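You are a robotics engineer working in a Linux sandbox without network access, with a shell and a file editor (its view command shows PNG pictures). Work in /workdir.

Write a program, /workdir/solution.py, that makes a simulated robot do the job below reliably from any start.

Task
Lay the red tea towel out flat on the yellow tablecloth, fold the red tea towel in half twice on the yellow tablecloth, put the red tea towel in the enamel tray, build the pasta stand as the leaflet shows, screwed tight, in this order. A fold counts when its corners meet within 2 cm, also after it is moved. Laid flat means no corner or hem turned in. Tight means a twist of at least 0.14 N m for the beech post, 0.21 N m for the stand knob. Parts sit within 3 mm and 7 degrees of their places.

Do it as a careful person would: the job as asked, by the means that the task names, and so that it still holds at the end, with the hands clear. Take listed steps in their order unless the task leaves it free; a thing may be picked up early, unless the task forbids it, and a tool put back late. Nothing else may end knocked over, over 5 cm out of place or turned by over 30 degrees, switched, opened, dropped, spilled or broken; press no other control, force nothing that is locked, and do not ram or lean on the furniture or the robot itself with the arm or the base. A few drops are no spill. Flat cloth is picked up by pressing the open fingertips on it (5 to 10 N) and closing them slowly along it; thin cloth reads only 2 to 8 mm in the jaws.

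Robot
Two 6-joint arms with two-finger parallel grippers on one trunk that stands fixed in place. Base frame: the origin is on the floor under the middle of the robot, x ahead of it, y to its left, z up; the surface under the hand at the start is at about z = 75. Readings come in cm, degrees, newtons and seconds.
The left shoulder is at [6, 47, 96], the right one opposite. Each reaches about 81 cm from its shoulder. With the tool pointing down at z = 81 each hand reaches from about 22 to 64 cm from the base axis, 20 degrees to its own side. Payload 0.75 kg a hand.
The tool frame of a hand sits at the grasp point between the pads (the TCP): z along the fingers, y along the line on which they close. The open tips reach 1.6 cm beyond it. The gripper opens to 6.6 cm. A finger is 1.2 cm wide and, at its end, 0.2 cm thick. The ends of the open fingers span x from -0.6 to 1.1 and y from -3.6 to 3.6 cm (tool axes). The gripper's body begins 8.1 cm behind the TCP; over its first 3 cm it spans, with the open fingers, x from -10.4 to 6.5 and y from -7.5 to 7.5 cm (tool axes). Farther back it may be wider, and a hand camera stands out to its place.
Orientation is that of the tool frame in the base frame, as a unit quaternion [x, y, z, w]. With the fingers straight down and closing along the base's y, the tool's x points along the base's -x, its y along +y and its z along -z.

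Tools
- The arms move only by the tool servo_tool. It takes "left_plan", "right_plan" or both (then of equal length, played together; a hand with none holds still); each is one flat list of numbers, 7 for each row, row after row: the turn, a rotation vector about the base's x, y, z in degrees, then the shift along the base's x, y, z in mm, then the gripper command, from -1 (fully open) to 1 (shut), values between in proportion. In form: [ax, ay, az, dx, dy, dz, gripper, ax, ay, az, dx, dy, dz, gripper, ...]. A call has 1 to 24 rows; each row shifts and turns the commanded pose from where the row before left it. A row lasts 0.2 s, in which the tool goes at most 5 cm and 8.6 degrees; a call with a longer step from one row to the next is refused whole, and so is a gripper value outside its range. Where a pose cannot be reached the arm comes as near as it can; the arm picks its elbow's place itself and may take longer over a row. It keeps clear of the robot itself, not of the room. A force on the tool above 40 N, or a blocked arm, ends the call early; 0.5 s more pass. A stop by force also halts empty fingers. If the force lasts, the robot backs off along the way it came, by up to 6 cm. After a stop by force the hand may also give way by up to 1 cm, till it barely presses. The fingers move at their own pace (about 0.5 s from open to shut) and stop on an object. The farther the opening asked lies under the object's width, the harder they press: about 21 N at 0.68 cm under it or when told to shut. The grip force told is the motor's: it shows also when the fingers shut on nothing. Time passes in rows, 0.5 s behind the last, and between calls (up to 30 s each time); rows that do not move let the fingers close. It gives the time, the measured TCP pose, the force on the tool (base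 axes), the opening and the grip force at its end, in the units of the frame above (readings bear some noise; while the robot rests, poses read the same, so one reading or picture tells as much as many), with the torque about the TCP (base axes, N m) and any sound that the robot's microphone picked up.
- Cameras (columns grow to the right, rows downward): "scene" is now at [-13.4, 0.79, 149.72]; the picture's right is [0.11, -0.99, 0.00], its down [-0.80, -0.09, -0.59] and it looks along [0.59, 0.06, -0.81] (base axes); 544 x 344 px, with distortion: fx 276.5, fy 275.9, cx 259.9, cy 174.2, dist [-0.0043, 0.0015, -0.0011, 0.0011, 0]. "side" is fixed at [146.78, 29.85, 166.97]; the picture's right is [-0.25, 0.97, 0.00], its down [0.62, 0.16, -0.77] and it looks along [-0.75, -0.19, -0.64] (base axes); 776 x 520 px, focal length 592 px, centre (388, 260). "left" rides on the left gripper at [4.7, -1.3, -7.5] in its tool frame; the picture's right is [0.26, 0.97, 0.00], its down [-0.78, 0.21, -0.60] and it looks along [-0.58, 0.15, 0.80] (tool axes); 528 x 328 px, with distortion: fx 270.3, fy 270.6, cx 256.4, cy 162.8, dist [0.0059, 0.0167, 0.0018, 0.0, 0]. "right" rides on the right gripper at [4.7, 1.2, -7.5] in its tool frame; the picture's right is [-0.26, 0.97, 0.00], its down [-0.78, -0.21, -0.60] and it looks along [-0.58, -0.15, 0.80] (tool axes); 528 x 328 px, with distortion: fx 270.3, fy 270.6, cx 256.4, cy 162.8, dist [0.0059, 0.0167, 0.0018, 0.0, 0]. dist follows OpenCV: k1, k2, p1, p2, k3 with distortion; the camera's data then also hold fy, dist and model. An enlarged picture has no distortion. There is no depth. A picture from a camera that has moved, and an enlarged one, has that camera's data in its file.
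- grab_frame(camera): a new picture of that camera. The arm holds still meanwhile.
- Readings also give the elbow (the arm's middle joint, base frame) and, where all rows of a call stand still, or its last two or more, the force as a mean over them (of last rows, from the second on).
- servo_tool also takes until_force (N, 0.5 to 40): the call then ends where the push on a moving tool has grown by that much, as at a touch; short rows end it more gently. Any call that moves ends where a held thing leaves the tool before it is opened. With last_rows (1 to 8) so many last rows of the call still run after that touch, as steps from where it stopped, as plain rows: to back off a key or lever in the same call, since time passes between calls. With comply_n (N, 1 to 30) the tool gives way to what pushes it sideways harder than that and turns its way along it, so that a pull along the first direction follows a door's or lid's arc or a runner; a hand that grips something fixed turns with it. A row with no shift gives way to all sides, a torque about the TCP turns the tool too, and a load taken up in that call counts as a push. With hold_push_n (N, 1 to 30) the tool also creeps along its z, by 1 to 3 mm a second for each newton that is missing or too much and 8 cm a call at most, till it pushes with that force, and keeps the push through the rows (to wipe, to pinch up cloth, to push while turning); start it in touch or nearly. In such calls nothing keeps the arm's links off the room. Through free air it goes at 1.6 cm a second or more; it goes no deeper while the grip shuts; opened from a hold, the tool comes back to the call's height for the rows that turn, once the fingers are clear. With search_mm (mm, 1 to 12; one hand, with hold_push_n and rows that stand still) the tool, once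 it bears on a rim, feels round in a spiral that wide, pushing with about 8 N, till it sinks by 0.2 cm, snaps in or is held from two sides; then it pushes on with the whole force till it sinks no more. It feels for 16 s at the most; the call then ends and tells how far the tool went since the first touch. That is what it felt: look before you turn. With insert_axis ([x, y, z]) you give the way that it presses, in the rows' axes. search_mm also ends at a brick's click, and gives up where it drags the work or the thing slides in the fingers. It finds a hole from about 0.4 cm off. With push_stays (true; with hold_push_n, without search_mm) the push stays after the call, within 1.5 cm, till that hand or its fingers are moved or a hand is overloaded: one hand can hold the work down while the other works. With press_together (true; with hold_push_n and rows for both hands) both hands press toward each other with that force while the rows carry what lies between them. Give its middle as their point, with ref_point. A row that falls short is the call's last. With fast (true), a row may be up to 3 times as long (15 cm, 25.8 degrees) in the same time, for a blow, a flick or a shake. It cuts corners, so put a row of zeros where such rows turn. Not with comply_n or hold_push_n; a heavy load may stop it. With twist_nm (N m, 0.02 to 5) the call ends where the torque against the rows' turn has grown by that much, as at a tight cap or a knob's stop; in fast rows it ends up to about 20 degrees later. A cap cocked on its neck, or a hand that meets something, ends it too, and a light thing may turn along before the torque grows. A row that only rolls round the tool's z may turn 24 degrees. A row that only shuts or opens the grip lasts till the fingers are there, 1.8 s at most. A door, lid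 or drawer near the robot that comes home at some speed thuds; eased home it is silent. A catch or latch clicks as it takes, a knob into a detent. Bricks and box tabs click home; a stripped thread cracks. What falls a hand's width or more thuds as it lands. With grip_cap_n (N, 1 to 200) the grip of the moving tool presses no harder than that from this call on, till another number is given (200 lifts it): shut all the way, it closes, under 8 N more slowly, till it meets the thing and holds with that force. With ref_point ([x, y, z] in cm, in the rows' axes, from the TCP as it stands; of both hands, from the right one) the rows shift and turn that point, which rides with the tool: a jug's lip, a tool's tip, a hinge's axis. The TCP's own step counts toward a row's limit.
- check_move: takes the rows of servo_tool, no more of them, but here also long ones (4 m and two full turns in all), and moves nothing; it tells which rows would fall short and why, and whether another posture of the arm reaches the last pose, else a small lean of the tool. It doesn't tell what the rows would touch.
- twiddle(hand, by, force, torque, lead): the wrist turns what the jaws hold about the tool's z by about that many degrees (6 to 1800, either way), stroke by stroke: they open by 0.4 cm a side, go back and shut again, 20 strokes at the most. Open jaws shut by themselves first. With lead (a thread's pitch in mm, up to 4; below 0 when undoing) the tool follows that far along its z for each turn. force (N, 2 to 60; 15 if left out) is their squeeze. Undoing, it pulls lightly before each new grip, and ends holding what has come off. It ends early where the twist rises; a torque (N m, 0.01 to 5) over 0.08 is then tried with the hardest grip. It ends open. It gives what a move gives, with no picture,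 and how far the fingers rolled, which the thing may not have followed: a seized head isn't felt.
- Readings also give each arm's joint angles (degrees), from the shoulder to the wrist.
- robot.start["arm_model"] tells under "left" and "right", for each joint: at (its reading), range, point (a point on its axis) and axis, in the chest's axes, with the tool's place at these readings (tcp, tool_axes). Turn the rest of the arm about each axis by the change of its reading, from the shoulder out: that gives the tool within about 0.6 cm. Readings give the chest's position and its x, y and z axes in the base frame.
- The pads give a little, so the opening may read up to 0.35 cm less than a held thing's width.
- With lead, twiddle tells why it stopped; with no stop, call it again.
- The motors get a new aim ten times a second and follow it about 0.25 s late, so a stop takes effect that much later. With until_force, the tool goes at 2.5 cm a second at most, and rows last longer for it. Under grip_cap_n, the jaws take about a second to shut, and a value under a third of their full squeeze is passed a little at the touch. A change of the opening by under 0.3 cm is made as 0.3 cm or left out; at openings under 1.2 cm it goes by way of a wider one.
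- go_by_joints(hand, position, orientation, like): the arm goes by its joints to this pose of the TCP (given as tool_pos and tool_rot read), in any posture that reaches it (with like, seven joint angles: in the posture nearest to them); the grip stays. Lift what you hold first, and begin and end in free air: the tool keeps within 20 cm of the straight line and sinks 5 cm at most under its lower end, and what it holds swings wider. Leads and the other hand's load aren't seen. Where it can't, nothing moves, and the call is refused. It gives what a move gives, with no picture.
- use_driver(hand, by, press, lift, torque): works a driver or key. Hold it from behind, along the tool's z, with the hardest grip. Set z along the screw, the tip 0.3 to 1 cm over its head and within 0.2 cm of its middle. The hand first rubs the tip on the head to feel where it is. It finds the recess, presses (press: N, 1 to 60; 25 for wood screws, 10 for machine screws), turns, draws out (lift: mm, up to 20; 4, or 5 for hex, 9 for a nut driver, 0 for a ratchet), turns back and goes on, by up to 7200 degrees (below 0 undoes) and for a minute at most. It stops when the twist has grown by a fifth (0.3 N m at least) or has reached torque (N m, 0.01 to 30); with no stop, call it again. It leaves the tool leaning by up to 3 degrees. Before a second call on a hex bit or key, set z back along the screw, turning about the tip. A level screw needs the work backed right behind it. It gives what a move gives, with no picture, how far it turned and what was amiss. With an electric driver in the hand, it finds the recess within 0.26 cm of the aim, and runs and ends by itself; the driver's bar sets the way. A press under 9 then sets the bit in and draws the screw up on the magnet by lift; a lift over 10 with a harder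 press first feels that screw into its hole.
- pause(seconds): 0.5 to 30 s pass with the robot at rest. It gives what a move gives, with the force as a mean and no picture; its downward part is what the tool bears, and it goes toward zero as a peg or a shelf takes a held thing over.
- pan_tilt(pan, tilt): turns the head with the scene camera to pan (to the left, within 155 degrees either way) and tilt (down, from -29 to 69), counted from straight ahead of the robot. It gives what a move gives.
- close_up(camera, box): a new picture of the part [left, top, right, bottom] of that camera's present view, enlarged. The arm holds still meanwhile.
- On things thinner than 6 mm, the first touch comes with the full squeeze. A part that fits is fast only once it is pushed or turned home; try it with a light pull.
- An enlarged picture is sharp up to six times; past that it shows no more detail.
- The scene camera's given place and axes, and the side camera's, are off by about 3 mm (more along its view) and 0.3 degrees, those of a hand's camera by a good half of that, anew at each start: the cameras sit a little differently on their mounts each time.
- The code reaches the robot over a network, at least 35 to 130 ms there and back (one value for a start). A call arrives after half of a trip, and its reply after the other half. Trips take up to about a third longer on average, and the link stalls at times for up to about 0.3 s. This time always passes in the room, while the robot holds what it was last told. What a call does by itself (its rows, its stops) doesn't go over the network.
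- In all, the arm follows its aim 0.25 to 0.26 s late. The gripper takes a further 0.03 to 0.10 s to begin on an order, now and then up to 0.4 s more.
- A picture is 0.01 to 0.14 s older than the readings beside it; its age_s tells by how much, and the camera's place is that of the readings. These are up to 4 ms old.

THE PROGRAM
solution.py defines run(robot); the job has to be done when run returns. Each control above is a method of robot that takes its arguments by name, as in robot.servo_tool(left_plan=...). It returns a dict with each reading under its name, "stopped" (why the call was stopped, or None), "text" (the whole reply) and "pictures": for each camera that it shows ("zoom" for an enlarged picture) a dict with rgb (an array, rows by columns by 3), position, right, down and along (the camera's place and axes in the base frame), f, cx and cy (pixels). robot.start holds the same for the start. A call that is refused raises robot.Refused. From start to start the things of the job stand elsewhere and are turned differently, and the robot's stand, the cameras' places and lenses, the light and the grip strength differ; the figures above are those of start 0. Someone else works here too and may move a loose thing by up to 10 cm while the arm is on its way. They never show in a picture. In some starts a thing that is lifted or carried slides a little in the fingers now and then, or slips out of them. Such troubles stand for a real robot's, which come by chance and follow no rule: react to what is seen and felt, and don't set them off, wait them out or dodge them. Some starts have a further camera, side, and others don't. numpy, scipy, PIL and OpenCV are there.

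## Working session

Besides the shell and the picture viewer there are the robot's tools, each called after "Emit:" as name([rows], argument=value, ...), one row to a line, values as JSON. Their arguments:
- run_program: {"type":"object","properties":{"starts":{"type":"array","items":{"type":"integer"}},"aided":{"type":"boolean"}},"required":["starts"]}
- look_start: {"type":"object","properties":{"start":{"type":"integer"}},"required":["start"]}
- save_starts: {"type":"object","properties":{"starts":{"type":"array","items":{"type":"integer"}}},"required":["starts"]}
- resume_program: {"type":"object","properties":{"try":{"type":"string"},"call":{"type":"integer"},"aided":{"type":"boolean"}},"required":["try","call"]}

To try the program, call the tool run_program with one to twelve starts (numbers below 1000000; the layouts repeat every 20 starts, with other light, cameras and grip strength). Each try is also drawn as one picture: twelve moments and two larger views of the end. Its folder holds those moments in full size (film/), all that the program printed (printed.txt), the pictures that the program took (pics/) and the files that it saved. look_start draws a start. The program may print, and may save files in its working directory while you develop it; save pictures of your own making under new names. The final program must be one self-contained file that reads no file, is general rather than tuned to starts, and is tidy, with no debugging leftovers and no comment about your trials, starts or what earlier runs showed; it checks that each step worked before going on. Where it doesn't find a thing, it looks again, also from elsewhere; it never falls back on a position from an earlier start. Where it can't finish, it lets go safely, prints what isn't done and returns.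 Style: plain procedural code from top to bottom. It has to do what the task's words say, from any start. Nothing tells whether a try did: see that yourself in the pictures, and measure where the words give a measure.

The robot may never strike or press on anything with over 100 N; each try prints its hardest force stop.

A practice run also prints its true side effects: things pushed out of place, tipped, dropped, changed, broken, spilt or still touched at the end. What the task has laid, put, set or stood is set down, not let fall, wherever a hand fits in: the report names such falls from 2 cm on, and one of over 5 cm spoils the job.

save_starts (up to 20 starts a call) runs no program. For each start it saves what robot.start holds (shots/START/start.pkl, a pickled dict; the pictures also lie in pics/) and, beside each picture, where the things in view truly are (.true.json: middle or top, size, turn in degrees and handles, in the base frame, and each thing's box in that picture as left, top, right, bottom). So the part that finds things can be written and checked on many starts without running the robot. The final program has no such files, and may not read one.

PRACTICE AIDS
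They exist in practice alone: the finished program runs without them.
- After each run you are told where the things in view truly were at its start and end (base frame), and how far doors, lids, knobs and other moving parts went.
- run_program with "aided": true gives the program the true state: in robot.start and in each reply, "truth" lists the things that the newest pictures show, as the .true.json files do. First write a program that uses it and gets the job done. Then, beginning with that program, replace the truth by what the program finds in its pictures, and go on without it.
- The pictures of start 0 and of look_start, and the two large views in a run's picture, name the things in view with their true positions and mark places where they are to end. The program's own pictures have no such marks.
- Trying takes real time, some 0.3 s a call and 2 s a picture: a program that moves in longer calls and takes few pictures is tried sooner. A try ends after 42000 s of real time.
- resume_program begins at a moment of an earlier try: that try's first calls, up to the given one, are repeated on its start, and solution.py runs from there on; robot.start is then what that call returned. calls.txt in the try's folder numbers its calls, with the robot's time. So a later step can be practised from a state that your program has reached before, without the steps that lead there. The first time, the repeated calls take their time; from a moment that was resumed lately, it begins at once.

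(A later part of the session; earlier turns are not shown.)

```bash
cd /workdir && cat src/parts.py src/dev.py src/x.py src/s6.py src/s5.py mk.sh build.py lg.sh tmp/d1.py
```

```text
# ---------------------------------------------------------------- the parts of the stand

def stack(*pieces):
    """Cylinders on the z axis, each as (from, to, radius, rims)."""
    return [drum(low * UP, high * UP, radius, rims) for low, high, radius, rims in pieces]


FACE = 2.95  # from the middle of the hub to its faces
# Each part has its own z along its axis, and its origin at its lower end (a rod: in its middle).
SHAPES = dict(
    foot=stack((0.05, 1.9, 6.5, (1, 1)), (2.0, 3.35, 0.4, (1, 0))),
    hub=[octagon(FACE, 0, 2.2), ring(2.2 * UP, UP, 0.61)] + [ring(FACE * heading(45 * k) + 1.1 * UP, heading(45 * k), 0.49) for k in range(8)],
    washer=stack((0, 0.4, 1.3, (1, 1))) + [ring(0.4 * UP, UP, 0.35)],
    knob=stack((0, 1.2, 0.98, (1, 0)), (1.65, 2.55, 1.49, (1, 1))),
    post=stack((0, 20, 1.1, (1, 1)), (20, 22.1, 0.6, (0, 1)), (22.1, 23.7, 0.27, (0, 1))),
    rod=stack((-7.1, 7.1, 0.5, (1, 1))))
LYING = ("post", "rod")
BEYOND = dict(post=stack((-4, -0.3, 1.1, (0, 0)), (20.3, 24, 1.1, (0, 0))),  # where the sides of a long part must have ended
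              rod=stack((-10.5, -7.6, 0.5, (0, 0)), (7.6, 10.5, 0.5, (0, 0))))
SPOTS = dict(  # points on each part whose colour tells it from other things
    foot=[4 * heading(45 * k) + 2 * UP for k in range(8)], hub=[1.7 * heading(45 * k) + 2.2 * UP for k in range(8)],
    washer=[0.85 * heading(45 * k) + 0.4 * UP for k in range(8)], knob=[0.9 * heading(45 * k) + 2.3 * UP for k in range(8)],
    post=[z * UP for z in range(2, 18, 2)], rod=[z * UP for z in np.linspace(-6, 6, 8)])
CLEAR = dict(foot=0.62, hub=0.55, washer=0.72, knob=0.68, post=0.66, rod=0.72)  # the share of its outline that a part has to show
USUAL = dict(foot=0.9, hub=0.9, washer=1.7, knob=0.9, post=2.7, rod=2.1)  # height of the origin over the table as the kit is laid out


def lying(yaw):
    """The axes of a part that lies level and points toward yaw."""
    return rot(yaw * UP) @ rot((0, 90, 0))


def extent(kind, p, R):
    """Points that span the part."""
    return np.array([c + r * side * a for s in placed(SHAPES[kind], p, R) for c, n, r in s["circles"] for a in across(n) for side in (-1, 1)])


def top_view(pic, z, cell, area):
    """The picture laid on the level z: its rows run along x and its columns along y. Also the places and which of them it shows."""
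    x, y = np.meshgrid(np.arange(*area[0], cell), np.arange(*area[1], cell), indexing="ij")
    points = np.dstack([x, y, np.full_like(x, z)])
    pixels = project(pic, points)
    return sample(pic["rgb"], pixels), points, inside(pic, pixels, 1)


def seen_area(pic, z):
    corners = on_level(pic, np.array([(0, 0), (1, 0), (0, 1), (1, 1)]) * pic["size"], z)
    return [(max(corners[:, k].min(), low), min(corners[:, k].max(), high)) for k, (low, high) in enumerate(((15, 80), (-50, 78)))]


def candidates(pic, kind, count):
    """The poses of a part whose outlines fit the picture's edges best."""
    z, cell = TABLE + USUAL[kind], dict(post=0.25, foot=0.25, rod=0.17).get(kind, 0.14)
    level = z + SPOTS[kind][0][2] * (kind not in LYING)
    rgb, points, shown = top_view(pic, level, cell, seen_area(pic, level))
    gx, gy = slopes(dict(rgb=rgb), 1.3)
    field = ((gy + 1j * gx) ** 2).sum(-1) * shown
    field /= abs(field) + 0.04
    middle = at_height(points[shown].mean(0), z)
    poses = dict(post=[lying(a) for a in range(0, 360, 3)], rod=[lying(a) for a in range(0, 180, 3)],
                 hub=[rot(a * UP) for a in (0, 15, 30)]).get(kind, [LEVEL])
    size = [cv2.getOptimalDFTSize(n + 180) for n in field.shape]
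    spectrum, best, which = fft.fft2(field.astype(np.complex64), size), np.zeros(field.shape), np.zeros(field.shape, int)
    for k, R in enumerate(poses):
        pattern, total = np.zeros(size, np.complex64), None
        for shapes, weight in ((SHAPES[kind], 1), (BEYOND.get(kind, ()), -1)):
            _, pixels, normals = edges(dict(pic, covers=()), placed(shapes, middle, R), spacing=1.5)
            if len(pixels):
                at, total = on_level(pic, pixels, level), total or len(pixels)
                along = unit(on_level(pic, pixels + normals[:, ::-1] * (0.1, -0.1), level) - at)
                cells = tuple(np.round((at - middle)[:, :2] / cell).astype(int).T)
                np.add.at(pattern, cells, -weight * (along[:, 0] + 1j * along[:, 1]) ** 2 / total)
        score = fft.ifft2(spectrum * fft.fft2(pattern).conj()).real[:field.shape[0], :field.shape[1]]
        which[score > best] = k
        best = np.maximum(best, score)
    found = []
    rows, columns = np.nonzero((best == cv2.dilate(best, np.ones((9, 9)))) & (best > 0.15))
    for k in np.argsort(-best[rows, columns])[:400]:
        p, R = at_height(points[rows[k], columns[k]], z), poses[which[rows[k], columns[k]]]
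        if len(found) < count and not any(overlap(kind, (p, R), f) for f in found) and right_colour(pic, kind, p, R):
            found.append((p, R, best[rows[k], columns[k]]))
    return [f for f in found if inside(pic, project(pic, extent(kind, *f[:2]))).all()]


def overlap(kind, a, b):
    gap = a[0] - b[0]
    if kind in LYING:
        return abs(gap @ a[1][:, 2]) < 12 and norm(np.cross(gap, a[1][:, 2])) < 1.6 or norm(gap) < 2
    return norm(gap) < 2


def colour(pic, kind, p, R):
    """Of the points on a part: brightness, and green and blue as shares of red."""
    pixels = project(pic, p + np.array(SPOTS[kind]) @ R.T)
    r, g, b = sample(pic["rgb"], pixels[:, None])[:, 0].T + 5.0
    return r, g / r, b / r


def right_colour(pic, kind, p, R):
    bright, green, blue = (np.median(c) for c in colour(pic, kind, p, R))
    if kind == "knob":
        return np.sort(colour(pic, kind, p, R)[1])[-3] < 0.7 and blue > 0.6 * green
    if kind in LYING:
        return bright > 110 and 0.66 < green < 1.02 and blue < 0.93 * green
    if kind == "foot":
        return bright > 120 and blue > 0.75
    hole = project(pic, p + np.array([0.15 * heading(90 * k) * k / 2 + SPOTS[kind][0][2] * UP for k in range(5)]) @ R.T)
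    return green > 0.6 and sample(pic["rgb"], hole[:, None])[..., 0].min() < 0.62 * bright


def refine(pics, kind, p, R, reach=0.5, sink=0.0, covers=()):
    """The pose of a part that stands or lies level, from pictures, and the share of its outline found."""
    spin = dict(hub=10, post=4, rod=5).get(kind, 0)
    return fit(pics, SHAPES[kind], p, R, (1, 1, sink, 0, 0, spin), reach, covers)[:3]


def search(pics, kind, count=1, taken=()):
    """Finds up to count parts of a kind in pictures of the scene camera, and checks each in a close-up."""
    hopes = sorted((c for pic in pics for c in candidates(pic, kind, count + len(taken) + 4)), key=lambda c: -c[2])
    found, tried, views = [], list(taken), []
    for p, R, _ in hopes:
        if len(found) == count or len(tried) > len(taken) + count + 3 or any(overlap(kind, (p, R), t) for t in tried):
            continue
        tried.append((p, R))
        points = extent(kind, p, R)
        view = next((v for v in views if inside(v, project(v, points), 8).all()), None) or look("scene", points, 3)
        views.append(view)
        p, R, share = refine([view], kind, p, R)
        if share > CLEAR[kind] and right_colour(view, kind, p, R):
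            found.append((p, R))
    return found


def shapes_of(name):
    """The foot goes with all that is built on it."""
    return SHAPES[kind_of(name)] + (S["built"] if name == "foot" else [])


def known_shapes(but=None):
    return [s for name, (p, R) in S["parts"].items() if name != but for s in placed(shapes_of(name), p, R)]


def kind_of(name):
    return name.split()[0]


# ---------------------------------------------------------------- finding the arms' errors

def sight(pic, reach):
    """Notes where the known parts put the camera of a hand's picture."""
    centre = np.mean([p for p, _ in S["parts"].values()], 0)
    shapes, tries = placed(known_shapes(), -centre, LEVEL), []
    for roll in (0, -2.5, 2.5, -5, 5)[:5 if reach > 1.5 else 1]:
        tries.append(fit([pic], shapes, centre, rot(roll * pic["axes"][:, 2]), (1, 1, 1, 4, 4, 4), reach))
    p, R, share, firmness = fit([pic], shapes, *max(tries, key=lambda t: t[2])[:2], (2, 2, 2, 6, 6, 6), 0.2)
    values, vectors = np.linalg.eigh(firmness)
    weight = vectors * np.sqrt(1 / (1 / np.maximum(values, 1e-6) + 0.06 ** 2))
    pic["sight"] = (R.T @ (pic["eye"] - p) + centre, R.T @ pic["axes"], centre, weight) if share > 0.5 else None
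    return share


def solve_errors(hand):
    """The errors of an arm that explain best where its camera was seen to be."""
    mount = S["mount"][hand]
    likely = vec(0.7, 1, 1, 2, 2, 2, 0.6, 0.6, 0.6, 0.4, 0.4, 0.6, 0.6, 0.6)

    def misfit(errors):
        out = [errors / likely]
        for pic in S["sights"][hand]:
            if pic["sight"]:
                eye, axes, centre, weight = pic["sight"]
                p, R, _ = actual(hand, pic["q"], errors)
                turn = R @ mount["axes"] @ axes.T
                out.append(np.r_[turn @ (centre - eye) + p + R @ mount["eye"] - centre, rotvec(turn)] @ weight)
        return np.concatenate(out)

    result = least_squares(misfit, S["errors"][hand], loss="soft_l1", f_scale=2)
    S["errors"][hand] = result.x
    return result.fun[14:]


def calibrate(hand, views):
    """Looks at the known parts from several postures and works out the arm's errors."""
    centre = np.mean([p for p, _ in S["parts"].values()], 0)
    for dx, dy, yaw, lean, distance in views:
        p, R = viewpoint(hand, centre + vec(dx, dy, 0), yaw, lean, distance)
        p = drawn_in(hand, p, R)
        if posture(hand, p, R) is not None:
            travel({hand: (p, R)}, step=4.0)
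            pic = look(hand)
            check_mount(hand, pic)
            sure = sum(bool(old["sight"]) for old in S["sights"][hand]) > 1
            sight(mounted(pic), 1.2 if sure else 2.5)
            S["sights"][hand].append(pic)
            solve_errors(hand)
    for pic in S["sights"][hand]:
        sight(mounted(pic), 0.6)
    return solve_errors(hand)


def table_views():
    """Pictures of the scene camera that cover the whole work area."""
    return [look("scene", box_corners((22, 70), ys, (TABLE,))) for ys in ((-44, 16), (6, 66))]


def survey():
    """Finds all parts of the stand."""
    park()
    point_head(8, 50)
    views, S["parts"] = table_views(), {}
    for kind in SHAPES:
        for k, found in enumerate(search(views, kind, 8 if kind == "rod" else 1)):
            S["parts"][f"rod {k}" if kind == "rod" else kind] = found


VIEWS = dict(right=((3, 0, 0, 0, 25), (3, 2, 95, 0, 25), (3, 10, 50, 30, 30), (0, -6, -35, 10, 22), (5, -2, 130, 0, 23), (5, 0, -60, -10, 27), (0, 10, 75, 40, 28)),
             left=((3, 10, -50, 0, 24), (3, 10, -120, 5, 26), (0, 8, -80, 30, 34), (3, 13, 5, 0, 25), (3, 10, -40, 30, 30), (3, 14, -90, 0, 27), (3, 14, -165, 0, 25)))


import pickle, base64, zlib, traceback, time
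np.set_printoptions(precision=2, suppress=True, linewidth=200)
T0 = time.time()
def log(*a):
    with open('log.txt', 'a') as f:
        print(f"[{S.get('reply', {}).get('time_s', 0):.0f}#{S.get('calls', 0)} {time.time()-T0:.0f}]", *[round(x, 2) if isinstance(x, float) else x for x in a], file=f)
def lean_copy(x):
    if isinstance(x, dict):
        return {k: lean_copy(v) for k, v in x.items() if k not in ('robot', 'pictures', 'truth') and not isinstance(k, tuple) and not (k == 'rgb' and 'eye' in x)}
    if isinstance(x, list): return [lean_copy(v) for v in x]
    return x
def checkpoint(name):
    pickle.dump(lean_copy(S), open(f'cp_{name}.pkl', 'wb')); log('checkpoint', name)
def dump(name, x):
    pickle.dump(x, open(name + '.pkl', 'wb'))
def call(name, **args):
    r = track(note(getattr(S["robot"], name)(**args)), args)
    S['calls'] = S.get('calls', 0) + 1
    if 'truth' in r: S['truth'] = r['truth']
    if r.get('stopped'): log('  stopped:', name, str(r['stopped'])[:150])
    return r
def truth(name=None):
    t = S['truth']; t = t['things'] if isinstance(t, dict) else t
    return t if name is None else next((o for o in t if name in o['name']), None)
def resume(robot):
    if not STATE: return False
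    S.clear(); S.update(pickle.loads(zlib.decompress(base64.b64decode(STATE)))); S['robot'] = robot
    S.setdefault('held', {}); S.setdefault('aim', {h: forward(h, S['q'][h] + S['slack'][h])[1] for h in HANDS})
    return True
def keep(name, pic):
    dump(f"pic_{S['calls']:04d}_{name}", {k: v for k, v in pic.items() if not isinstance(k, tuple)})
    return pic
_look = look
def look(camera, *a, **k):
    return keep(camera, _look(camera, *a, **k))
_follow = follow
def follow(ways, *a, **k):
    before = {h: (S['q'][h].copy(), S['slack'][h].copy()) for h in ways}
    r = _follow(ways, *a, **k)
    with open('moves.pkl', 'ab') as f:
        pickle.dump((S['calls'], before, {h: np.array(w) for h, w in ways.items()}, {h: (S['q'][h], S['slack'][h], S['force'][h], r[h + '_moment']) for h in ways}, k), f)
    return r
def text2(r):
    for l in r['text'].split('\n'):
        if any(k in l.lower() for k in ('sound', 'click', 'crack', 'thud', 'heard')): log('   |', l[:200])
def begin(robot, hands=HANDS):
    if resume(robot): return
    setup(robot); mount_cameras(robot.start); survey()
    log({k: v[0] for k, v in S['parts'].items()})
    for hand in hands:
        r = calibrate(hand, VIEWS[hand]); log(hand, len(r) // 6, S['errors'][hand], float(np.sqrt((r ** 2).mean())))
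        park(hand)
    checkpoint('cal')
OFF = vec(0.4, 0.25, 0)
def tc():
    t = truth('tea towel'); c = np.array(t['own_corners'])[[1, 2, 3, 0]] + OFF
    return c
def tw(name, side=False, **a):
    m = see_towel(**a); keep(name, m['pic'])
    t = truth('tea towel'); log(name, t and (tc().round(1).ravel(), t['lies_open'], t['top_z']), 'seen', m['corners'][:, :2].ravel().round(1), m['towel'].sum() * CELL ** 2)
    if side: sv(name)
    return m
def sv(name):
    if 'side' in S['robot'].start.get('pictures', {'side': 1}) or 1:
        try: dump(f"pic_{S['calls']+1:04d}_{name}_s", call('close_up', camera='side', box=[330, 130, 690, 371])['pictures']['zoom']['rgb'])
        except Exception as e: log(e)
def hs(name=''):
    log('   ', name, *[f"{h} {tips(h).round(1)} t{np.degrees(pose(h)[1][2, 1]):.2f} o{S['opening'][h]} F{S['force'][h].round(1)}" for h in S.get('hs', HANDS)])
def fresh(robot):
    old = pickle.loads(zlib.decompress(base64.b64decode(STATE)))
    setup(robot); mount_cameras(robot.start)
    for k in ('errors', 'mount', 'parts'): S[k] = old[k]
    follow(lines({'left': [(shoulder('left') + vec(27, 12, 3), tool(20))], 'right': [(shoulder('right') + vec(22, 33, 3), tool(50))]}, 4.5)); point_head(8, 50)
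def again(robot, calls):
    # resume at any call: calibration from the stored state, readings from robot.start
    resume(robot); note(robot.start); S['calls'] = calls
    for h in HANDS:
        S['slack'][h] = np.zeros(6); S['grip'][h] = 0 if S['opening'][h] < 1.5 else S['opening'][h]
def tp(name):
    for o in S['truth']:
        if name in o['name'] and (name != 'rod' or o['centre'][2] > 80): log('   true', o['name'], np.array(o['centre']) + OFF, {k: v for k, v in o.items() if k not in ('name', 'centre', 'size', 'box')})
def sz(name, p, r=15):
    try:
        c = prepared(call('grab_frame', camera='side')['pictures']['side']) if 'side' not in S['lens'] else S['lens']['side']
        S['lens']['side'] = c; u = project(c, p); w = max(r * c['f'] / norm(p - c['eye']), 44)
        dump(f"pic_{S['calls']+1:04d}_{name}_s", call('close_up', camera='side', box=[int(u[0] - 1.49 * w), int(u[1] - w), int(u[0] + 1.49 * w), int(u[1] + w)])['pictures']['zoom']['rgb'])
    except Exception as e: log(e)
def text(r): log('   |', ' '.join(l for l in r['text'].split('\n') if not any(k in l for k in ('_tool_', 'elbow', 'joint', 'chest', 'head pan', 'time_s', 'right_')))[:600])

def run(robot):
    resume(robot); S['hs'] = ['left']; S['built'] = []
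    for n in ('post', 'hub', 'washer'): build_on(n, SEAT[n] * UP, S['parts']['foot'][1])
    place = S['place']
    pass_on('knob', place, 1.4, 4.5); park('right'); fetch('knob', 1.5, 4.5); watch(26); put_on(4); park('right'); checkpoint('k1')
    screw('knob', SEAT['knob'] + 3.35, 0.25); build_on('knob', SEAT['knob'] * UP); checkpoint('knob')
    regrip('knob', SEAT['knob'] + 3.1, 100)
    for t in (0.12, 0.18, 0.24, 0.3):
        stop = roll('left', 30, 1.5, twist_nm=t)[1]; text2(S['reply']); log('probe', t, stop); look('scene', foot() + 13 * UP, 14); tp('knob'); tp('post'); tp('foot')
        if not stop: break
        regrip('knob', SEAT['knob'] + 3.1, 100)
    way = outward('left', foot()) + 110
    turn_stand(way, 25); checkpoint('r0'); insert_rod('rod %d' % min(range(8), key=lambda k: S['parts']['rod %d' % k][0][1]), way); sz('rod', foot() + 22 * UP, 15); tp('rod'); tp('hub'); checkpoint('r1')

def run(robot):
    resume(robot); S['hs'] = ['left']; S['held'] = {}
    S['built'] = []; del S['parts']['post']; S['parts']['foot'] = foot() + vec(0, 0.35, 0), LEVEL; build_on('post', SEAT['post'] * UP)
    S['parts']['hub'] = S['parts']['hub'][0], LEVEL
    place = S['parts']['hub'][0].copy(); S['place'] = place
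    park('right'); fetch('hub', 0.4, OPEN, 45); watch(25); put_on(5)
    R = held_pose('left')[1]; release('left'); S['parts']['foot'] = foot(), rot(bearing(R[:, 0]) * UP); build_on('hub', SEAT['hub'] * UP, foot_axes())
    spot_stand('scene', 19, 25, 3); sz('hub', foot() + 22 * UP, 7); tp('hub'); tp('post'); checkpoint('hub')
    pass_on('washer', place, 0.1, 4); tp('washer'); park('right'); checkpoint('w1'); fetch('washer', 0.1, 4); watch(26); put_on(4); release('left'); build_on('washer', SEAT['washer'] * UP)
    sz('washer', foot() + 22 * UP, 7); tp('washer'); checkpoint('washer')
    pass_on('knob', place, 1.1, 4.5); tp('knob'); park('right'); fetch('knob', 1.2, 4.5); watch(26); put_on(4); park('right'); checkpoint('k1')
    screw('knob', SEAT['knob'] + 2.9, 0.25); build_on('knob', SEAT['knob'] * UP); checkpoint('knob')
    way = outward('right', foot()); S['hs'] = HANDS
    turn_stand(way, 25); checkpoint('r0'); insert_rod('rod %d' % max(range(8), key=lambda k: S['parts']['rod %d' % k][0][1]), way); sz('rod', foot() + 22 * UP, 15); checkpoint('r1')
def foot_axes(): return S['parts']['foot'][1]
#!/bin/sh
# mk.sh EXP [cp]: x.py + exp
cat src/x.py src/$1.py > src/_e.py && python3 build.py _e ${2:-runs/011_start0/cp_cal.pkl}
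import sys,zlib,base64,pickle
# build.py exp [checkpoint.pkl]
parts=['core','vision','parts','cloth','towel','stand','main']
import os
s=''.join(open(f'src/{p}.py').read() for p in parts if os.path.exists(f'src/{p}.py'))
if len(sys.argv)>1:
    st=''
    if len(sys.argv)>2:
        raw=open(sys.argv[2],'rb').read();st=base64.b64encode(zlib.compress(raw)).decode();print('call',pickle.loads(raw)['calls'])
    s+=open('src/dev.py').read()+f'STATE={st!r}\n'+open(f'src/{sys.argv[1]}.py').read()
open('solution.py','w').write(s);compile(s,'solution.py','exec')
#!/bin/sh
r=${3:-$(ls -d runs/* | tail -1)}; date +%H:%M; echo $r; sed -e 's/  */ /g' -e "s/'foot_top_z'/z/" -e "s/'yaw': //" -e "s/'tilt': /t/" -e 's/true [a-z]* /T/' -e 's/stopped: servo_tool stopped in/STOP/' -e 's/; the commanded.*//' -e 's/\[ /[/g' -e 's/ \]/]/g' -e 's/^\[\([0-9]*\)#\([0-9]*\) [0-9]*\]/\1#\2/' $r/log.txt | grep -v "${1:-zzzz}" | cut -c1-${2:-170}; grep -A12 Traceback $r/printed.txt | tail -5
exec(open('/workdir/tmp/dry.py').read())
VERB=1;run(R);print(S['q'])
```

```bash
cd /workdir && cat src/cloth.py src/towel.py; for e in e9 e12 e16 e18 e20; do echo "#### $e"; cat src/$e.py; done; cat tmp/dry.py
```

```text
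# ---------------------------------------------------------------- seeing the towel

AREA, CELL = ((16, 80), (-2, 70)), 0.2
TOWEL = (37.5, 27.1)
TRAY, RIM = (24.6, 19.1), 2.9


def disc(radius):
    n = 2 * int(round(radius / CELL)) + 1
    return cv2.getStructuringElement(cv2.MORPH_ELLIPSE, (n, n))


def cells(points):
    """Rows and columns in a map of the area."""
    return (np.asarray(points)[..., :2] - vec(AREA[0][0], AREA[1][0])) / CELL


def places(cells, z=TABLE):
    xy = np.asarray(cells) * CELL + vec(AREA[0][0], AREA[1][0])
    return np.concatenate([xy, np.full_like(xy[..., :1], z)], -1)


def largest(mask):
    """The outline of the largest patch of a map, as rows and columns."""
    outlines = cv2.findContours(mask.astype(np.uint8), cv2.RETR_EXTERNAL, cv2.CHAIN_APPROX_NONE)[0]
    return max(outlines, key=cv2.contourArea)[:, 0, ::-1] if outlines else np.zeros((0, 2), int)


def filled(outline, like):
    return cv2.fillPoly(np.zeros(like.shape[:2], np.uint8), [np.round(outline[:, ::-1]).astype(np.int32)], 1) > 0


def tints(rgb, shown):
    """How much redder, bluer and lighter than the tablecloth each place is."""
    r, g, b = np.log(cv2.GaussianBlur(rgb.astype(np.float32) + 6, (0, 0), 0.7)).transpose(2, 0, 1)
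    yellow = shown & (r - g < 0.35) & (g - b > 0.2) & (r > 4.7)
    return [c - np.median(c[yellow if yellow.any() else shown]) for c in (r - g, b - g, r)]


def table_map(pic, z=TABLE + 0.2):
    """Maps of where the picture shows the towel and the bare tablecloth."""
    rgb, _, shown = top_view(pic, z, CELL, AREA)
    redder, bluer, lighter = tints(rgb, shown)
    red = shown & (redder > 0.3) & (bluer > 0.12) & (lighter > -1.1)
    checks = largest(cv2.morphologyEx(red.astype(np.uint8), cv2.MORPH_CLOSE, disc(1.3)))
    towel = np.zeros_like(red)
    if len(checks) > 40:
        core = filled(checks, red)
        near = cv2.dilate(core.astype(np.uint8), disc(1.0)) > 0
        usual = np.median(bluer[core])
        pale = (bluer > 0.55 * usual) & (bluer < usual + 0.09) & (lighter > -0.33)
        towel = filled(largest(cv2.morphologyEx((core | near & pale).astype(np.uint8), cv2.MORPH_OPEN, disc(0.2))), red)
    bare = shown & (abs(redder) < 0.2) & (bluer < 0.13 + 0.25 * np.minimum(lighter, 0))
    return dict(towel=towel, bare=bare, shown=shown, rgb=rgb, tints=(redder, bluer, lighter))


def four_corners(outline):
    """The four points of an outline that span the most of it, counter-clockwise from above."""
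    hull = outline[ConvexHull(outline).vertices].astype(float)
    gap = hull[None] - hull[:, None]
    side = gap[:, :, None, 0] * gap[:, None, :, 1] - gap[:, :, None, 1] * gap[:, None, :, 0]
    a, c = np.unravel_index(np.argmax(side.max(2) - side.min(2)), side.shape[:2])
    return hull[[a, side[a, c].argmin(), c, side[a, c].argmax()]]


def tray_in(pic):
    """The middle of the tray and the way its length points, from its blue rim; or None."""
    m = table_map(pic, TABLE + RIM)
    redder, bluer, lighter = m["tints"]
    white = (m["shown"] & (bluer > 0.2) & (redder < 0.02) & (lighter > -0.45) & ~m["towel"]).astype(np.uint8)
    outline = largest(cv2.morphologyEx(white, cv2.MORPH_OPEN, disc(1.5)))
    if len(outline) < 200:
        return None
    dish = filled(outline[ConvexHull(outline).vertices], white)
    blue = np.clip(bluer - redder - np.median((bluer - redder)[dish]), 0, 0.2)
    box = cv2.boxPoints(cv2.minAreaRect(outline.astype(np.float32)))
    way = bearing(max(box[1] - box[0], box[2] - box[1], key=norm))
    best = at_height(places(box.mean(0)), TABLE), wrap(way, 180)
    for step in (0.5, 0.15):
        line = np.arange(-6, 7) * step
        tries = [(best[0] + vec(x, y, 0), best[1] + 2 * a) for x in line for y in line for a in line[::2]]
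        scores = sample(cv2.GaussianBlur(blue, (0, 0), 0.8 * step / CELL), cells([border(*t, TRAY, 2) for t in tries])[..., ::-1]).mean(1)
        best = tries[np.argmax(scores)]
    return best if scores.max() > 0.03 else None


def rectangle(middle, yaw, size):
    """Corners counter-clockwise from the near right one."""
    return middle + np.array([a * size[0] * heading(yaw) + b * size[1] * heading(yaw + 90) for a, b in ((-1, -1), (1, -1), (1, 1), (-1, 1))]) / 2


def border(middle, yaw, size, gap=0.0):
    """Points along the sides of a rectangle, but not within gap of its corners."""
    corners = rectangle(middle, yaw, size)
    ends = [(a + gap * unit(b - a), b - gap * unit(b - a)) for a, b in zip(corners, np.roll(corners, -1, 0))]
    return np.vstack([np.linspace(a, b, 14) for a, b in ends])


# ---------------------------------------------------------------- handling the towel

FINGERTIP = vec(0.35, 0, TIP)
GAPE, BITE = 5.0, 5.1  # how wide a pinch begins, and how far from the edge it then holds the cloth
INSET = BITE - GAPE / 2


def fingertips(hand, point, height, yaw):
    """The tool pose with the fingertips at that height over point, closing across yaw; the fingers lean only as far as the reach asks."""
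    point = at_height(point, TABLE + height)
    out = bearing(point - shoulder(hand))
    toward = out + wrap(yaw - out, 180) * (height < 1)
    for lean in range(0, 84, 2):
        R = rot(lean * heading(toward - 90)) @ tool(yaw)
        if norm(point - R @ (FINGERTIP + 20 * UP) - shoulder(hand)) < REACH - 1:
            break
    return point - R @ FINGERTIP, R


def tips(hand):
    p, R = pose(hand)
    return p + R @ FINGERTIP


def hover(goals, opening):
    """Brings the fingertips to just above the cloth, {hand: the pose 0.7 cm over it}."""
    goals = {hand: (p - 0.7 * at_height(R[:, 2], 0), R) for hand, (p, R) in goals.items()}
    travel({hand: (p + 4 * UP, R) for hand, (p, R) in goals.items()}, TABLE + 8, opening=opening)
    reach(goals, 0.5, 2.0)


def bear(plans, push, **options):
    """Plays rows, {hand: rows}, while the fingertips keep up a push on the cloth."""
    stopped = call("servo_tool", **{hand + "_plan": rows for hand, rows in plans.items()}, hold_push_n=push, insert_axis=[0, 0, -1], **options)["stopped"]
    hs('bear')
    for hand in plans:
        pushed(hand, -UP)
    return not stopped


def press(slopes, push):
    """Presses the open fingertips on the cloth, and turns each hand till its closing line has its slope, {hand: degrees}."""
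    for k in range(4):
        lines = {hand: pose(hand)[1][:, 1] for hand in slopes}
        turns = {hand: turn_onto(y, unit(at_height(y, 0)) + np.radians(slopes[hand]) * UP) for hand, y in lines.items()}
        if k and all(norm(rotvec(turns[hand])) < 0.4 and S["force"][hand][2] > 0.7 * push for hand in slopes):
            break
        bear({hand: row((ORIGIN, LEVEL), (ORIGIN, turn), S["grip"][hand]) + still([S["grip"][hand]] * (2 if k else 4))
              for hand, turn in turns.items()}, push, push_stays=True)


def close_along(drifts, push):
    """Shuts the pressed fingers slowly; each hand goes along by its drift for each cm that they shut."""
    for _ in range(3):
        start = max(S["opening"][hand] for hand in drifts)
        openings = [start, *np.arange(start - 0.55, 1.2, -0.55), 0]
        if bear({hand: sum((row((ORIGIN, LEVEL), ((a - max(b, 0.6)) * drift, LEVEL), b) for a, b in zip(openings, openings[1:])), []) + still([0])
                 for hand, drift in drifts.items()}, push):
            break
    S["grip"].update(dict.fromkeys(drifts, 0))
    return min(S["opening"][hand] for hand in drifts) > 0.08


def gather(edges, layers=1, bite=5.4, gap=0.9):
    """Takes the cloth by its edge, {hand: (point, the way inward)}: one finger pins it, and the other sweeps the edge up to that."""
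    goals, slopes = {}, {}
    for hand, (point, inward) in edges.items():
        out = bearing(point - shoulder(hand)) + 50 * (hand == "left")
        goals[hand] = fingertips(hand, point + (bite - gap) / 2 * inward, 0.7, out + wrap(bearing(inward) + 90 - out, 180))
        slopes[hand] = (0.8 * layers - 0.3) * np.sign(goals[hand][1][:, 1] @ inward)
    hover(goals, bite + gap)
    press(slopes, 7)
    return close_along({hand: inward / 2 for hand, (_, inward) in edges.items()}, 7)


def stroke(p, by):
    """The left hand presses its shut fingertips on the cloth at p and slides the top layer along."""
    hover({"left": fingertips("left", p, 0.7, bearing(p - shoulder("left")))}, 0)
    bear({"left": still([0] * 6)}, 5, push_stays=True)
    move("left", pose("left")[0] + at_height(by, 0), step=0.5, hold_push_n=5, insert_axis=[0, 0, -1])
    hs('stroked')
    pushed("left", -UP)
    rise(["left"], TABLE + 5, rest=0)


def let_go(*hands, width=GAPE):
    S["grip"].update({hand: width for hand in hands})
    call("servo_tool", **{hand + "_plan": still([width]) for hand in hands})


def aside(*hands):
    """Takes hands just out of the scene camera's view of the towel."""
    spots = dict(left=(vec(25, 13, -3), tool(25)), right=(vec(20, 35, -3), tool(70)))
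    travel({hand: (shoulder(hand) + spots[hand][0], spots[hand][1]) for hand in hands}, TABLE + 9, 4.7)


def see_towel(z=TABLE + 0.2):
    pic = look("scene", box_corners((21, 66), (8, 62), (TABLE,)))
    m = table_map(pic, z)
    m["outline"], m["pic"] = largest(m["towel"]), pic
    m["corners"] = places(four_corners(m["outline"]))
    return m


def matched(corners, goal):
    """The corners in the order in which they lie nearest to those of goal."""
    return min((np.roll(corners, k, 0) for k in range(4)), key=lambda c: ((c - goal) ** 2).sum())


def inward_at(corners, k):
    return unit(unit(corners[k - 1] - corners[k]) + unit(corners[k - 3] - corners[k]))


def move_tray(tray, goal):
    """Slides the tray by its outer wall."""
    (p0, R0), (p1, R1) = ((at_height(c + heading(yaw + 90) * TRAY[1] / 2, TABLE + RIM + 0.2), tool(yaw)) for c, yaw in (tray, goal))
    travel({"left": (p0 + 4 * UP, R0)}, TABLE + 10, opening=4)
    reach({"left": (p0, R0)}, step=1.5)
    grip("left", 0)
    reach({"left": (p1 + 0.2 * UP, R1)}, step=1.2)
    let_go("left")


def drag(p, across, path, turn=0.0):
    """The left hand pinches the cloth at p, closing along across, and takes its fingertips along path: (point, height), ..."""
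    out = bearing(p - shoulder("left"))
    yaw = out + wrap(bearing(across) + 90 - out, 180)
    held = pinch({"left": (p, yaw)})
    hs('drag')
    if held:
        held = carry({"left": [fingertips("left", *spot, yaw + turn * k / len(path)) for k, spot in enumerate([(p, 1.5), *path])]})
    hs('end')
    let_go("left")
    return held


def pull_corner(corners, goal, k):
    """Draws a corner of the towel out to its place."""
    now, then = inward_at(corners, k), inward_at(goal, k)
    return drag(corners[k] + INSET * now, now, [(goal[k] + (BITE - 0.5) * then, 2.5)], wrap(bearing(then) - bearing(now)))


def both(steps, step=2.5, **options):
    """Both hands carry the towel; each step gives (point, height, yaw) for the right and the left fingertips."""
    return carry({hand: [fingertips(hand, *s[k]) for s in steps] for k, hand in enumerate(("right", "left"))}, step, **options)
#### e9

def run(robot):
    fresh(robot)
    m = tw('start'); tray = tray_in(m['pic']); S['tray'] = tray
    Y = 13.2
    move_tray(tray, (vec(tray[0][0], Y + 37.5 + 12, TABLE), 0))
    goal = rectangle(vec(43.5, Y + 13.5, TABLE), 0, TOWEL)
    pull_corner(matched(m['corners'], goal), goal, 0); aside()
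    c = matched(tw('nr')['corners'], goal)
    v = unit(c[3] - c[0]); u = np.cross(v, UP); yaw = bearing(v)
    pinch(dict(right=(c[0] + 1.8 * u + 1.0 * v, yaw), left=(c[3] + 1.8 * u - 2.5 * v, yaw))); hs('pinched')
    span = apart(tips('left'), tips('right'))
    def edge(x, h, y=Y + 2.5): return (vec(x, y, 0), h, 90), (vec(x, y + span, 0), h, 90)
    both([((tips('right'), 2, yaw), (tips('left'), 2, yaw)), edge(34, 14), edge(34, 28), edge(30, 36.5)], 3.5); hs('hang'); tw('hang', 1)
    both([edge(*s) for s in ((37, 36.5), (43, 36.5), (46, 36), (45.9, 35.5), (45, 30), (42, 24), (38, 18), (34, 12.5), (30, 8), (28, 4), (28, 3))], 14, fast=True)
    hs('laid'); let_go('left'); aside(); tw('laid', 1); checkpoint('laid')
    t = tc(); u = unit(at_height(t[1] - t[0], 0)); v = np.cross(UP, u); yaw = bearing(u)
    pinch(dict(left=(t[1] - 1.3 * u + 1.8 * v, yaw))); hs('pinched')
    span = 37.5 - 4.05 - 1.3 - 0.7
    r, l = tips('right'), tips('left')
    def turned(x, h, a, s=span, dx=0): return (vec(x + dx, Y + 4, 0), h + abs(dx) * 0 + 2.5 * (h > 20), 90 - a), (vec(x, Y + 4, 0) + s * heading(a), h, a)
    both([((r, 4, 90), (l, 2, yaw)), turned(27, 14, 0, span - 3), turned(28, 26, 15), turned(34, 26, 45), turned(42, 26, 70), turned(48, 25, 90)], 3); hs('hang2'); tw('hang2', 1)
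    both([turned(48, 22.5, 90), turned(43, 18, 90, dx=-1), turned(35, 10, 90, dx=-2), turned(27.5, 2.5, 90, dx=-2.7)]); hs('down2'); tw('down2', 1)
    let_go('left', 'right'); aside('right'); aside()
    m = tw('flat', 1); checkpoint('flat')
#### e12

def run(robot):
    again(robot, 31); Y = 13.2
    span = apart(tips('left'), tips('right')) + 0.8
    def edge(x, h, y=2.0, dx=0, dh=0): return (vec(x, Y + y, 0), h, 90), (vec(x + dx, Y + y + span, 0), h + dh, 90)
    path = ((25, 37.5, 0), (35, 37.5, 1.2), (45, 37.5, 2.4), (50, 37.2, 3), (50, 34.5, 3), (47, 27, 3), (43, 20, 3), (38, 14, 3), (34, 9, 3), (31, 5, 2.5), (29, 3.5, 2.5), (28.9, 3.5, 2.5))
    both([edge(*path[0], dx=-1)], 1.5); call('pause', seconds=1.0); hs('start')
    both([edge(*s, dx=-1) for s in path[1:]], 14.5, fast=True)
    let_go('left', 'right'); aside('right'); aside(); tw('laid', 1); checkpoint('laid')
    if truth('tea towel')['lies_open'] < 0.93: return
    t = tc(); far = (t[1] + t[2]) / 2; u = heading(bearing(t[2] - t[1]) - 90)
    if far[0] < 61.5:
        slide(far - 3 * u, vec(62.5 - 3, Y + 13.8, 0), bearing(u), -bearing(u)); aside(); tw('flat', 1)
    checkpoint('flat')
    c = tc(); v = unit(at_height(c[3] - c[0], 0)); u = np.cross(v, UP); yaw = bearing(v)
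    if not pinch(dict(right=(c[0] + INSET * u + 1.0 * v, yaw), left=(c[3] + INSET * u - 1.5 * v, yaw))): return hs('empty')
    hs('pinched')
    span = apart(tips('left'), tips('right')); inset = (tips('right') - c[0]) @ v
    if not both([((tips('right'), 2, yaw), (tips('left'), 2, yaw)), edge(27.5, 12, 1.5), edge(27, 23.5, 1.5), edge(27, 18, 1.5), edge(28, 15, 1.5)]): return hs('lost')
    hs('back'); tw('back', 1); checkpoint('back')
    t = tc(); v = unit(at_height(t[2] - t[1], 0)); u = np.cross(v, UP); yaw = bearing(v)
    o = (t[1] + t[2]) / 2 - (27.1 / 2 - inset) * v
    def over(d, h): return (o - d * u, h, yaw), (o - d * u + span * v, h, yaw)
    both([over(13, 12), over(8.5, 8), over(BITE, 3.5)], 2); both([over(BITE, 3)], 1); hs('over'); tw('over', 1)
    let_go('left', 'right'); aside('right'); aside(); m = tw('fold1', 1); checkpoint('fold1')
    c = matched(m['corners'], rectangle(m['corners'].mean(0), 0, (19, 27)))
    v = unit(c[2] + c[3] - c[0] - c[1])
    a, b = 0.45 * c[0] + 0.55 * c[1], 0.45 * c[3] + 0.55 * c[2]
    w = norm(b - a); mid = (a + b) / 2
    drag(a + INSET * v, v, [(mid + d * v, z) for d, z in ((-6, 5), (-1, 8), (4, 7), (w / 2 - BITE, 3.5))]); aside()
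    tw('fold2', 1); checkpoint('fold2')
#### e16

def held(point, h, yaw, lean, toward=90):
    R = rot(lean * heading(toward - 90)) @ tool(yaw)
    return at_height(point, TABLE + h) - R @ FINGERTIP, R
def go(*steps, step=2.5, **o): return carry({hand: [s[k] for s in steps] for k, hand in enumerate(('right', 'left'))}, step, **o)
def fold1(bias=0.0, taut=0.7):
    c = tc(); v = unit(at_height(c[2] - c[1], 0)); u = np.cross(v, UP); yaw = bearing(v)
    mid = (c[1] + c[2]) / 2 - (18.85 + bias) * u
    out = places(see_towel()['outline']); line = (out[abs((out - mid) @ u) < 3] - mid) @ v
    a, b = mid + (line[line < 0].max() + 1.3) * v, mid + (line[line > 0].min() - 1.3) * v
    log(a, b)
    if not pinch(dict(right=(a, yaw - 12), left=(b, yaw)), OPEN): return hs('empty'), tw('empty', 1)
    hs('pinched'); tw('pinched')
    r, l = tips('right'), tips('left'); span = apart(r, l) + taut; l = r + span * unit(l - r)
    if not both([((r, 2, yaw - 12), (l, 2, yaw)), ((r, 22, yaw), (l, 21, yaw))], 3): return hs('lost')
    hs('up'); tw('up', 1)
    def bar(x, y, h, a, lean): return held(vec(x, y, 0), h, a, lean, 76), held(vec(x, y, 0) + span * heading(a), h + 0.5 * (lean / 70) ** 2, a, 12 * (1 - a / 90), 90)
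    if not go(bar(33, 18, 22, 60, 45), bar(28, 23, 22, 35, 55), bar(25.5, 30.3, 21, 10, 75)): return hs('lost')
    go(bar(25.5, 30.3, 20, 10, 75), step=1); hs('turned'); tw('turned', 1)
    go(bar(25.5, 25, 16, 9, 62), bar(25.5, 20, 10, 6, 48), bar(25.5, 16.5, 5.5, 2, 35), bar(25.5, 15, 3.2, 0, 28), step=14, fast=True); hs('down'); tw('down', 1)
    let_go('left', 'right', width=3); aside(*HANDS); tw('fold1', 1); checkpoint('fold1')
    return True
def fold2(taut=0.8):
    c = tc()
    u = unit(at_height(c[2] + c[3] - c[1] - c[0], 0)); v = np.cross(UP, u); yaw = bearing(v)
    mid = (c[1] + c[2]) / 2
    m = see_towel(); out = places(m['outline']); line = out[abs((out - mid) @ u) < 1.5]
    a, b = mid + (((line - mid) @ v).min() + 0.9) * v, mid + (((line - mid) @ v).max() - 2.8) * v
    log(mid, a, b)
    if not pinch(dict(right=(a, yaw - 10)), OPEN): return hs('empty')
    hs('pinchedr'); tw('pinchedr', 1)
    if not pinch(dict(left=(b, yaw)), 5): return hs('empty')
    hs('pinched2'); tw('pinched2', 1)
    r, l = tips('right'), tips('left'); l = l + taut * v
    def at(dx, h, dr=0): return (r + dx * u, h + dr, yaw), (l + dx * u, h, yaw)
    if not both([at(0, 2), at(4, 15, 1.5)], 2.5): return hs('lost')
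    hs('up2'); tw('up2', 1)
    both([at(4, 13), at(1, 10.5, -.5), at(-3.5, 7, -.5), at(-7.5, 4.2, -.7), at(-10, 3, -.7)], 2.5); hs('down2'); tw('down2', 1)
    let_go('left', 'right', width=3.5); aside(*HANDS); tw('fold2', 1); checkpoint('fold2')
def run(robot):
    again(robot, 51); tw('flat')
    fold1() is True and fold2()
#### e18

def held(point, h, yaw, lean, toward=90):
    R = rot(lean * heading(toward - 90)) @ tool(yaw)
    return at_height(point, TABLE + h) - R @ FINGERTIP, R
def go(*steps, step=2.5, **o): return carry({hand: [s[k] for s in steps] for k, hand in enumerate(('right', 'left'))}, step, **o)
def fold1(bias=0.0, taut=0.7):
    c = tc(); v = unit(at_height(c[2] - c[1], 0)); u = np.cross(v, UP); yaw = bearing(v)
    mid = (c[1] + c[2]) / 2 - (18.85 + bias) * u
    out = places(see_towel()['outline']); line = (out[abs((out - mid) @ u) < 3] - mid) @ v
    a, b = mid + (line[line < 0].max() + 1.3) * v, mid + (line[line > 0].min() - 1.3) * v
    log(a, b)
    if not pinch(dict(right=(a, yaw - 12), left=(b, yaw)), OPEN): return hs('empty'), tw('empty', 1)
    hs('pinched'); tw('pinched')
    r, l = tips('right'), tips('left'); span = apart(r, l) + taut; l = r + span * unit(l - r)
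    if not both([((r, 2, yaw - 12), (l, 2, yaw)), ((r, 22, yaw), (l, 21, yaw))], 3): return hs('lost')
    hs('up'); tw('up', 1)
    def bar(x, y, h, a, lean): return held(vec(x, y, 0), h, a, lean, 76), held(vec(x, y, 0) + span * heading(a), h + 0.5 * (lean / 70) ** 2, a, 12 * (1 - a / 90), 90)
    if not go(bar(33, 18, 22, 60, 45), bar(28, 23, 22, 35, 55), bar(25.5, 30.3, 21, 10, 75)): return hs('lost')
    go(bar(25.5, 30.3, 20, 10, 75), step=1); hs('turned'); tw('turned', 1)
    go(bar(25.5, 25, 16, 9, 62), bar(25.5, 20, 10, 6, 48), bar(25.5, 16.5, 5.5, 2, 35), bar(25.5, 15, 3.2, 0, 28), step=14, fast=True); hs('down'); tw('down', 1)
    let_go('left', 'right', width=3); aside(*HANDS); tw('fold1', 1); checkpoint('fold1')
    return True
def fold2(taut=0.8):
    c = tc()
    u = unit(at_height(c[2] + c[3] - c[1] - c[0], 0)); v = np.cross(UP, u); yaw = bearing(v)
    mid = c.mean(0)
    m = see_towel(); out = places(m['outline']); line = out[abs((out - mid) @ u) < 1.5]
    a, b = mid + (((line - mid) @ v).min() + 1.2) * v, mid + (((line - mid) @ v).max() - 2.3) * v
    log(mid, a, b)
    if not pinch(dict(right=(a, yaw - 10)), OPEN): return hs('empty')
    hs('pinchedr'); sv('pinchedr')
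    r = tips('right')
    for h, d in ((5, 0.6), (9, 2.4)):
        if not carry({'right': [fingertips('right', r + d * v, h, yaw)]}): return hs('lost')
        hs('fin'); tw('fin', 1)
    checkpoint('fin')
    hover(dict(left=(b, yaw)), OPEN); sv('hover'); bear(['left'], 5, [OPEN] * 4); bear(['left'], 5, [4, 1.5, 0, 0], stays=False)
    hs('pinched2'); tw('pinched2', 1)
    l = tips('left') + taut * v
    def at(dx, h, dr=0): return (r + dx * u, h + dr, yaw), (l + dx * u, h, yaw)
    if not both([((r + 2 * v, 9, yaw), (l, 2, yaw)), at(0, 10), at(0, 15, 0.5)], 2.5): return hs('lost')
    hs('up2'); tw('up2', 1)
    both([at(9, 15, 0.5)], 2); call('pause', seconds=0.6)
    both([at(3, 13), at(-3, 8.5, -.5), at(-8, 4.5, -.7), at(-10, 3, -.7)], 14, fast=True); hs('down2'); tw('down2', 1)
    let_go('left', 'right', width=3.5); aside(*HANDS); tw('fold2', 1); checkpoint('fold2')
def run(robot):
    again(robot, 51); log('wall', time.time()); tw('flat')
    fold1() is True and fold2()
    log('wall', time.time())
#### e20

def fold2(drop=4.8, short=5.0):
    t = tc(); m = see_towel(); out = places(m['outline'])
    u = unit(at_height(t[2] + t[3] - t[1] - t[0], 0)); v = np.cross(UP, u); yaw = bearing(v)
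    o = (t[0] + t[1]) / 2; side = (out[abs((out - o) @ u - 4) < 2] - o) @ v
    a, b = o + (side.min() + 2.8) * v, o - 2.0 * v
    a, b = (p + (((out[abs((out - p) @ v) < 1] - p) @ u).min() - 0.2) * u for p in (a, b)); log(a, b)
    if not gather(dict(right=(a, u), left=(b, u)), 2, 5.7, 0.5): return hs('empty')
    hs('pinched2'); tw('pinched2', 1)
    r, l = tips('right'), tips('left'); span = apart(r, l) + 0.4; inset = (o - l) @ v
    def bar(x, y, h, a=90): return (vec(x, y, 0), h, a), (vec(x, y, 0) + span * heading(a), h, a)
    Y = 15.5
    if not both([((r, 2, yaw), (l, 2, yaw)), bar(31, Y, 12), bar(28, Y, 21), bar(20.5, Y, 25)], 3): return hs('lost')
    call('pause', seconds=0.7); hs('hang2'); tw('hang2', 1)
    both([bar(20.5, Y, 19.5)], 1.5); hs('gap'); tw('gap', 1)
    both([bar(x, Y, h) for x, h in ((27, 19), (33, 17), (39, 13.5), (44, 10.5))], 3); hs('half2'); tw('half2', 1); checkpoint('half2')
    t = tc(); k = (t[2] + t[3]) / 2; m = see_towel(); out = places(m['outline'])
    near = out[(out[:, 0] < k[0] + 2) & (out[:, 1] < k[1] - 2) & (out[:, 1] > k[1] - 15)]; a = 90 - np.degrees(np.arctan(np.polyfit(near[:, 1], near[:, 0], 1)[0])); log('a', a)
    a = np.clip(a, 82, 98); w = heading(a); n = heading(a - 90); o = k - (inset + span) * w
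    def over(d, h): p = o + d * n; return bar(p[0], p[1], h, a)
    both([over(13, 10.8), over(10, 10), over(8, 8.7), over(6.3, 7), over(short, drop)], 2); both([over(short, drop)], 1); hs('over2'); tw('over2', 1)
    let_go(*HANDS); rise(HANDS, TABLE + 10); aside(*HANDS); tw('fold2', 1); checkpoint('fold2')
def run(robot):
    again(robot, 90); tw('fold1'); t = tc()
    stroke(t[3] + vec(-3, -12, 0), t[2] - t[3]); tw('s1'); t = tc()
    stroke(t[0] + vec(3.5, -3.5, 0), t[1] - t[0] - vec(0.3, 0, 0)); aside('left'); tw('s2', 1); checkpoint('s2')
    fold2()
# dry run of solution.py against a kinematic stand-in (reach check only)
import sys,pickle,numpy as np,os
os.chdir('/tmp');ns={};exec(compile(open('/workdir/solution.py').read(),'s','exec'),ns)
st=pickle.load(open('/workdir/shots/0/start.pkl','rb'))
class R: start=st
ns['setup'](R);ns['mount_cameras'](st)
S=ns['S'];old=pickle.load(open('/workdir/runs/011_start0/cp_cal.pkl','rb'))
for k in ('errors','mount','parts'): S[k]=old[k]
VERB=1
def follow_(ways,openings=None,rest=1,free=True,**o):
    for h,w in ways.items():
        w=np.array([S['q'][h],*w]);S['q'][h]=w[-1]
        if len(w)>4 and VERB:print(h,len(w),'maxstep',abs(np.diff(w,axis=0)).max().round(0),'lo',w.min(0).round(0),'hi',w.max(0).round(0),ns['tips'](h).round(1))
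    return dict(stopped=None)
ns['follow']=follow_
for k in ('log','hs','sz','sv','tp','checkpoint','text','look'): ns[k]=lambda *a,**k:None
for k in ('spot','see_held','gauge','spot_stand'): ns[k]=lambda *a,**k:True
ns['rod_end']=lambda *a:0
ns['call']=lambda *a,**k:dict(stopped=None)
def roll_(hand,by,*a,**k):
    S['q'][hand]=S['q'][hand]-np.r_[np.zeros(5),by];return by,'twist_nm' in k
ns['roll']=roll_
def grip_(hand,o,**k):
    S['opening'][hand]=ns['WIDTH'][ns['kind_of'](S['held'][hand][0])]-.15 if hand in S['held'] else 3;return S['opening'][hand]
ns['grip']=grip_
globals().update(ns)
ns['bias']=ns['text2']=lambda *a,**k:None
globals().update(ns)
```

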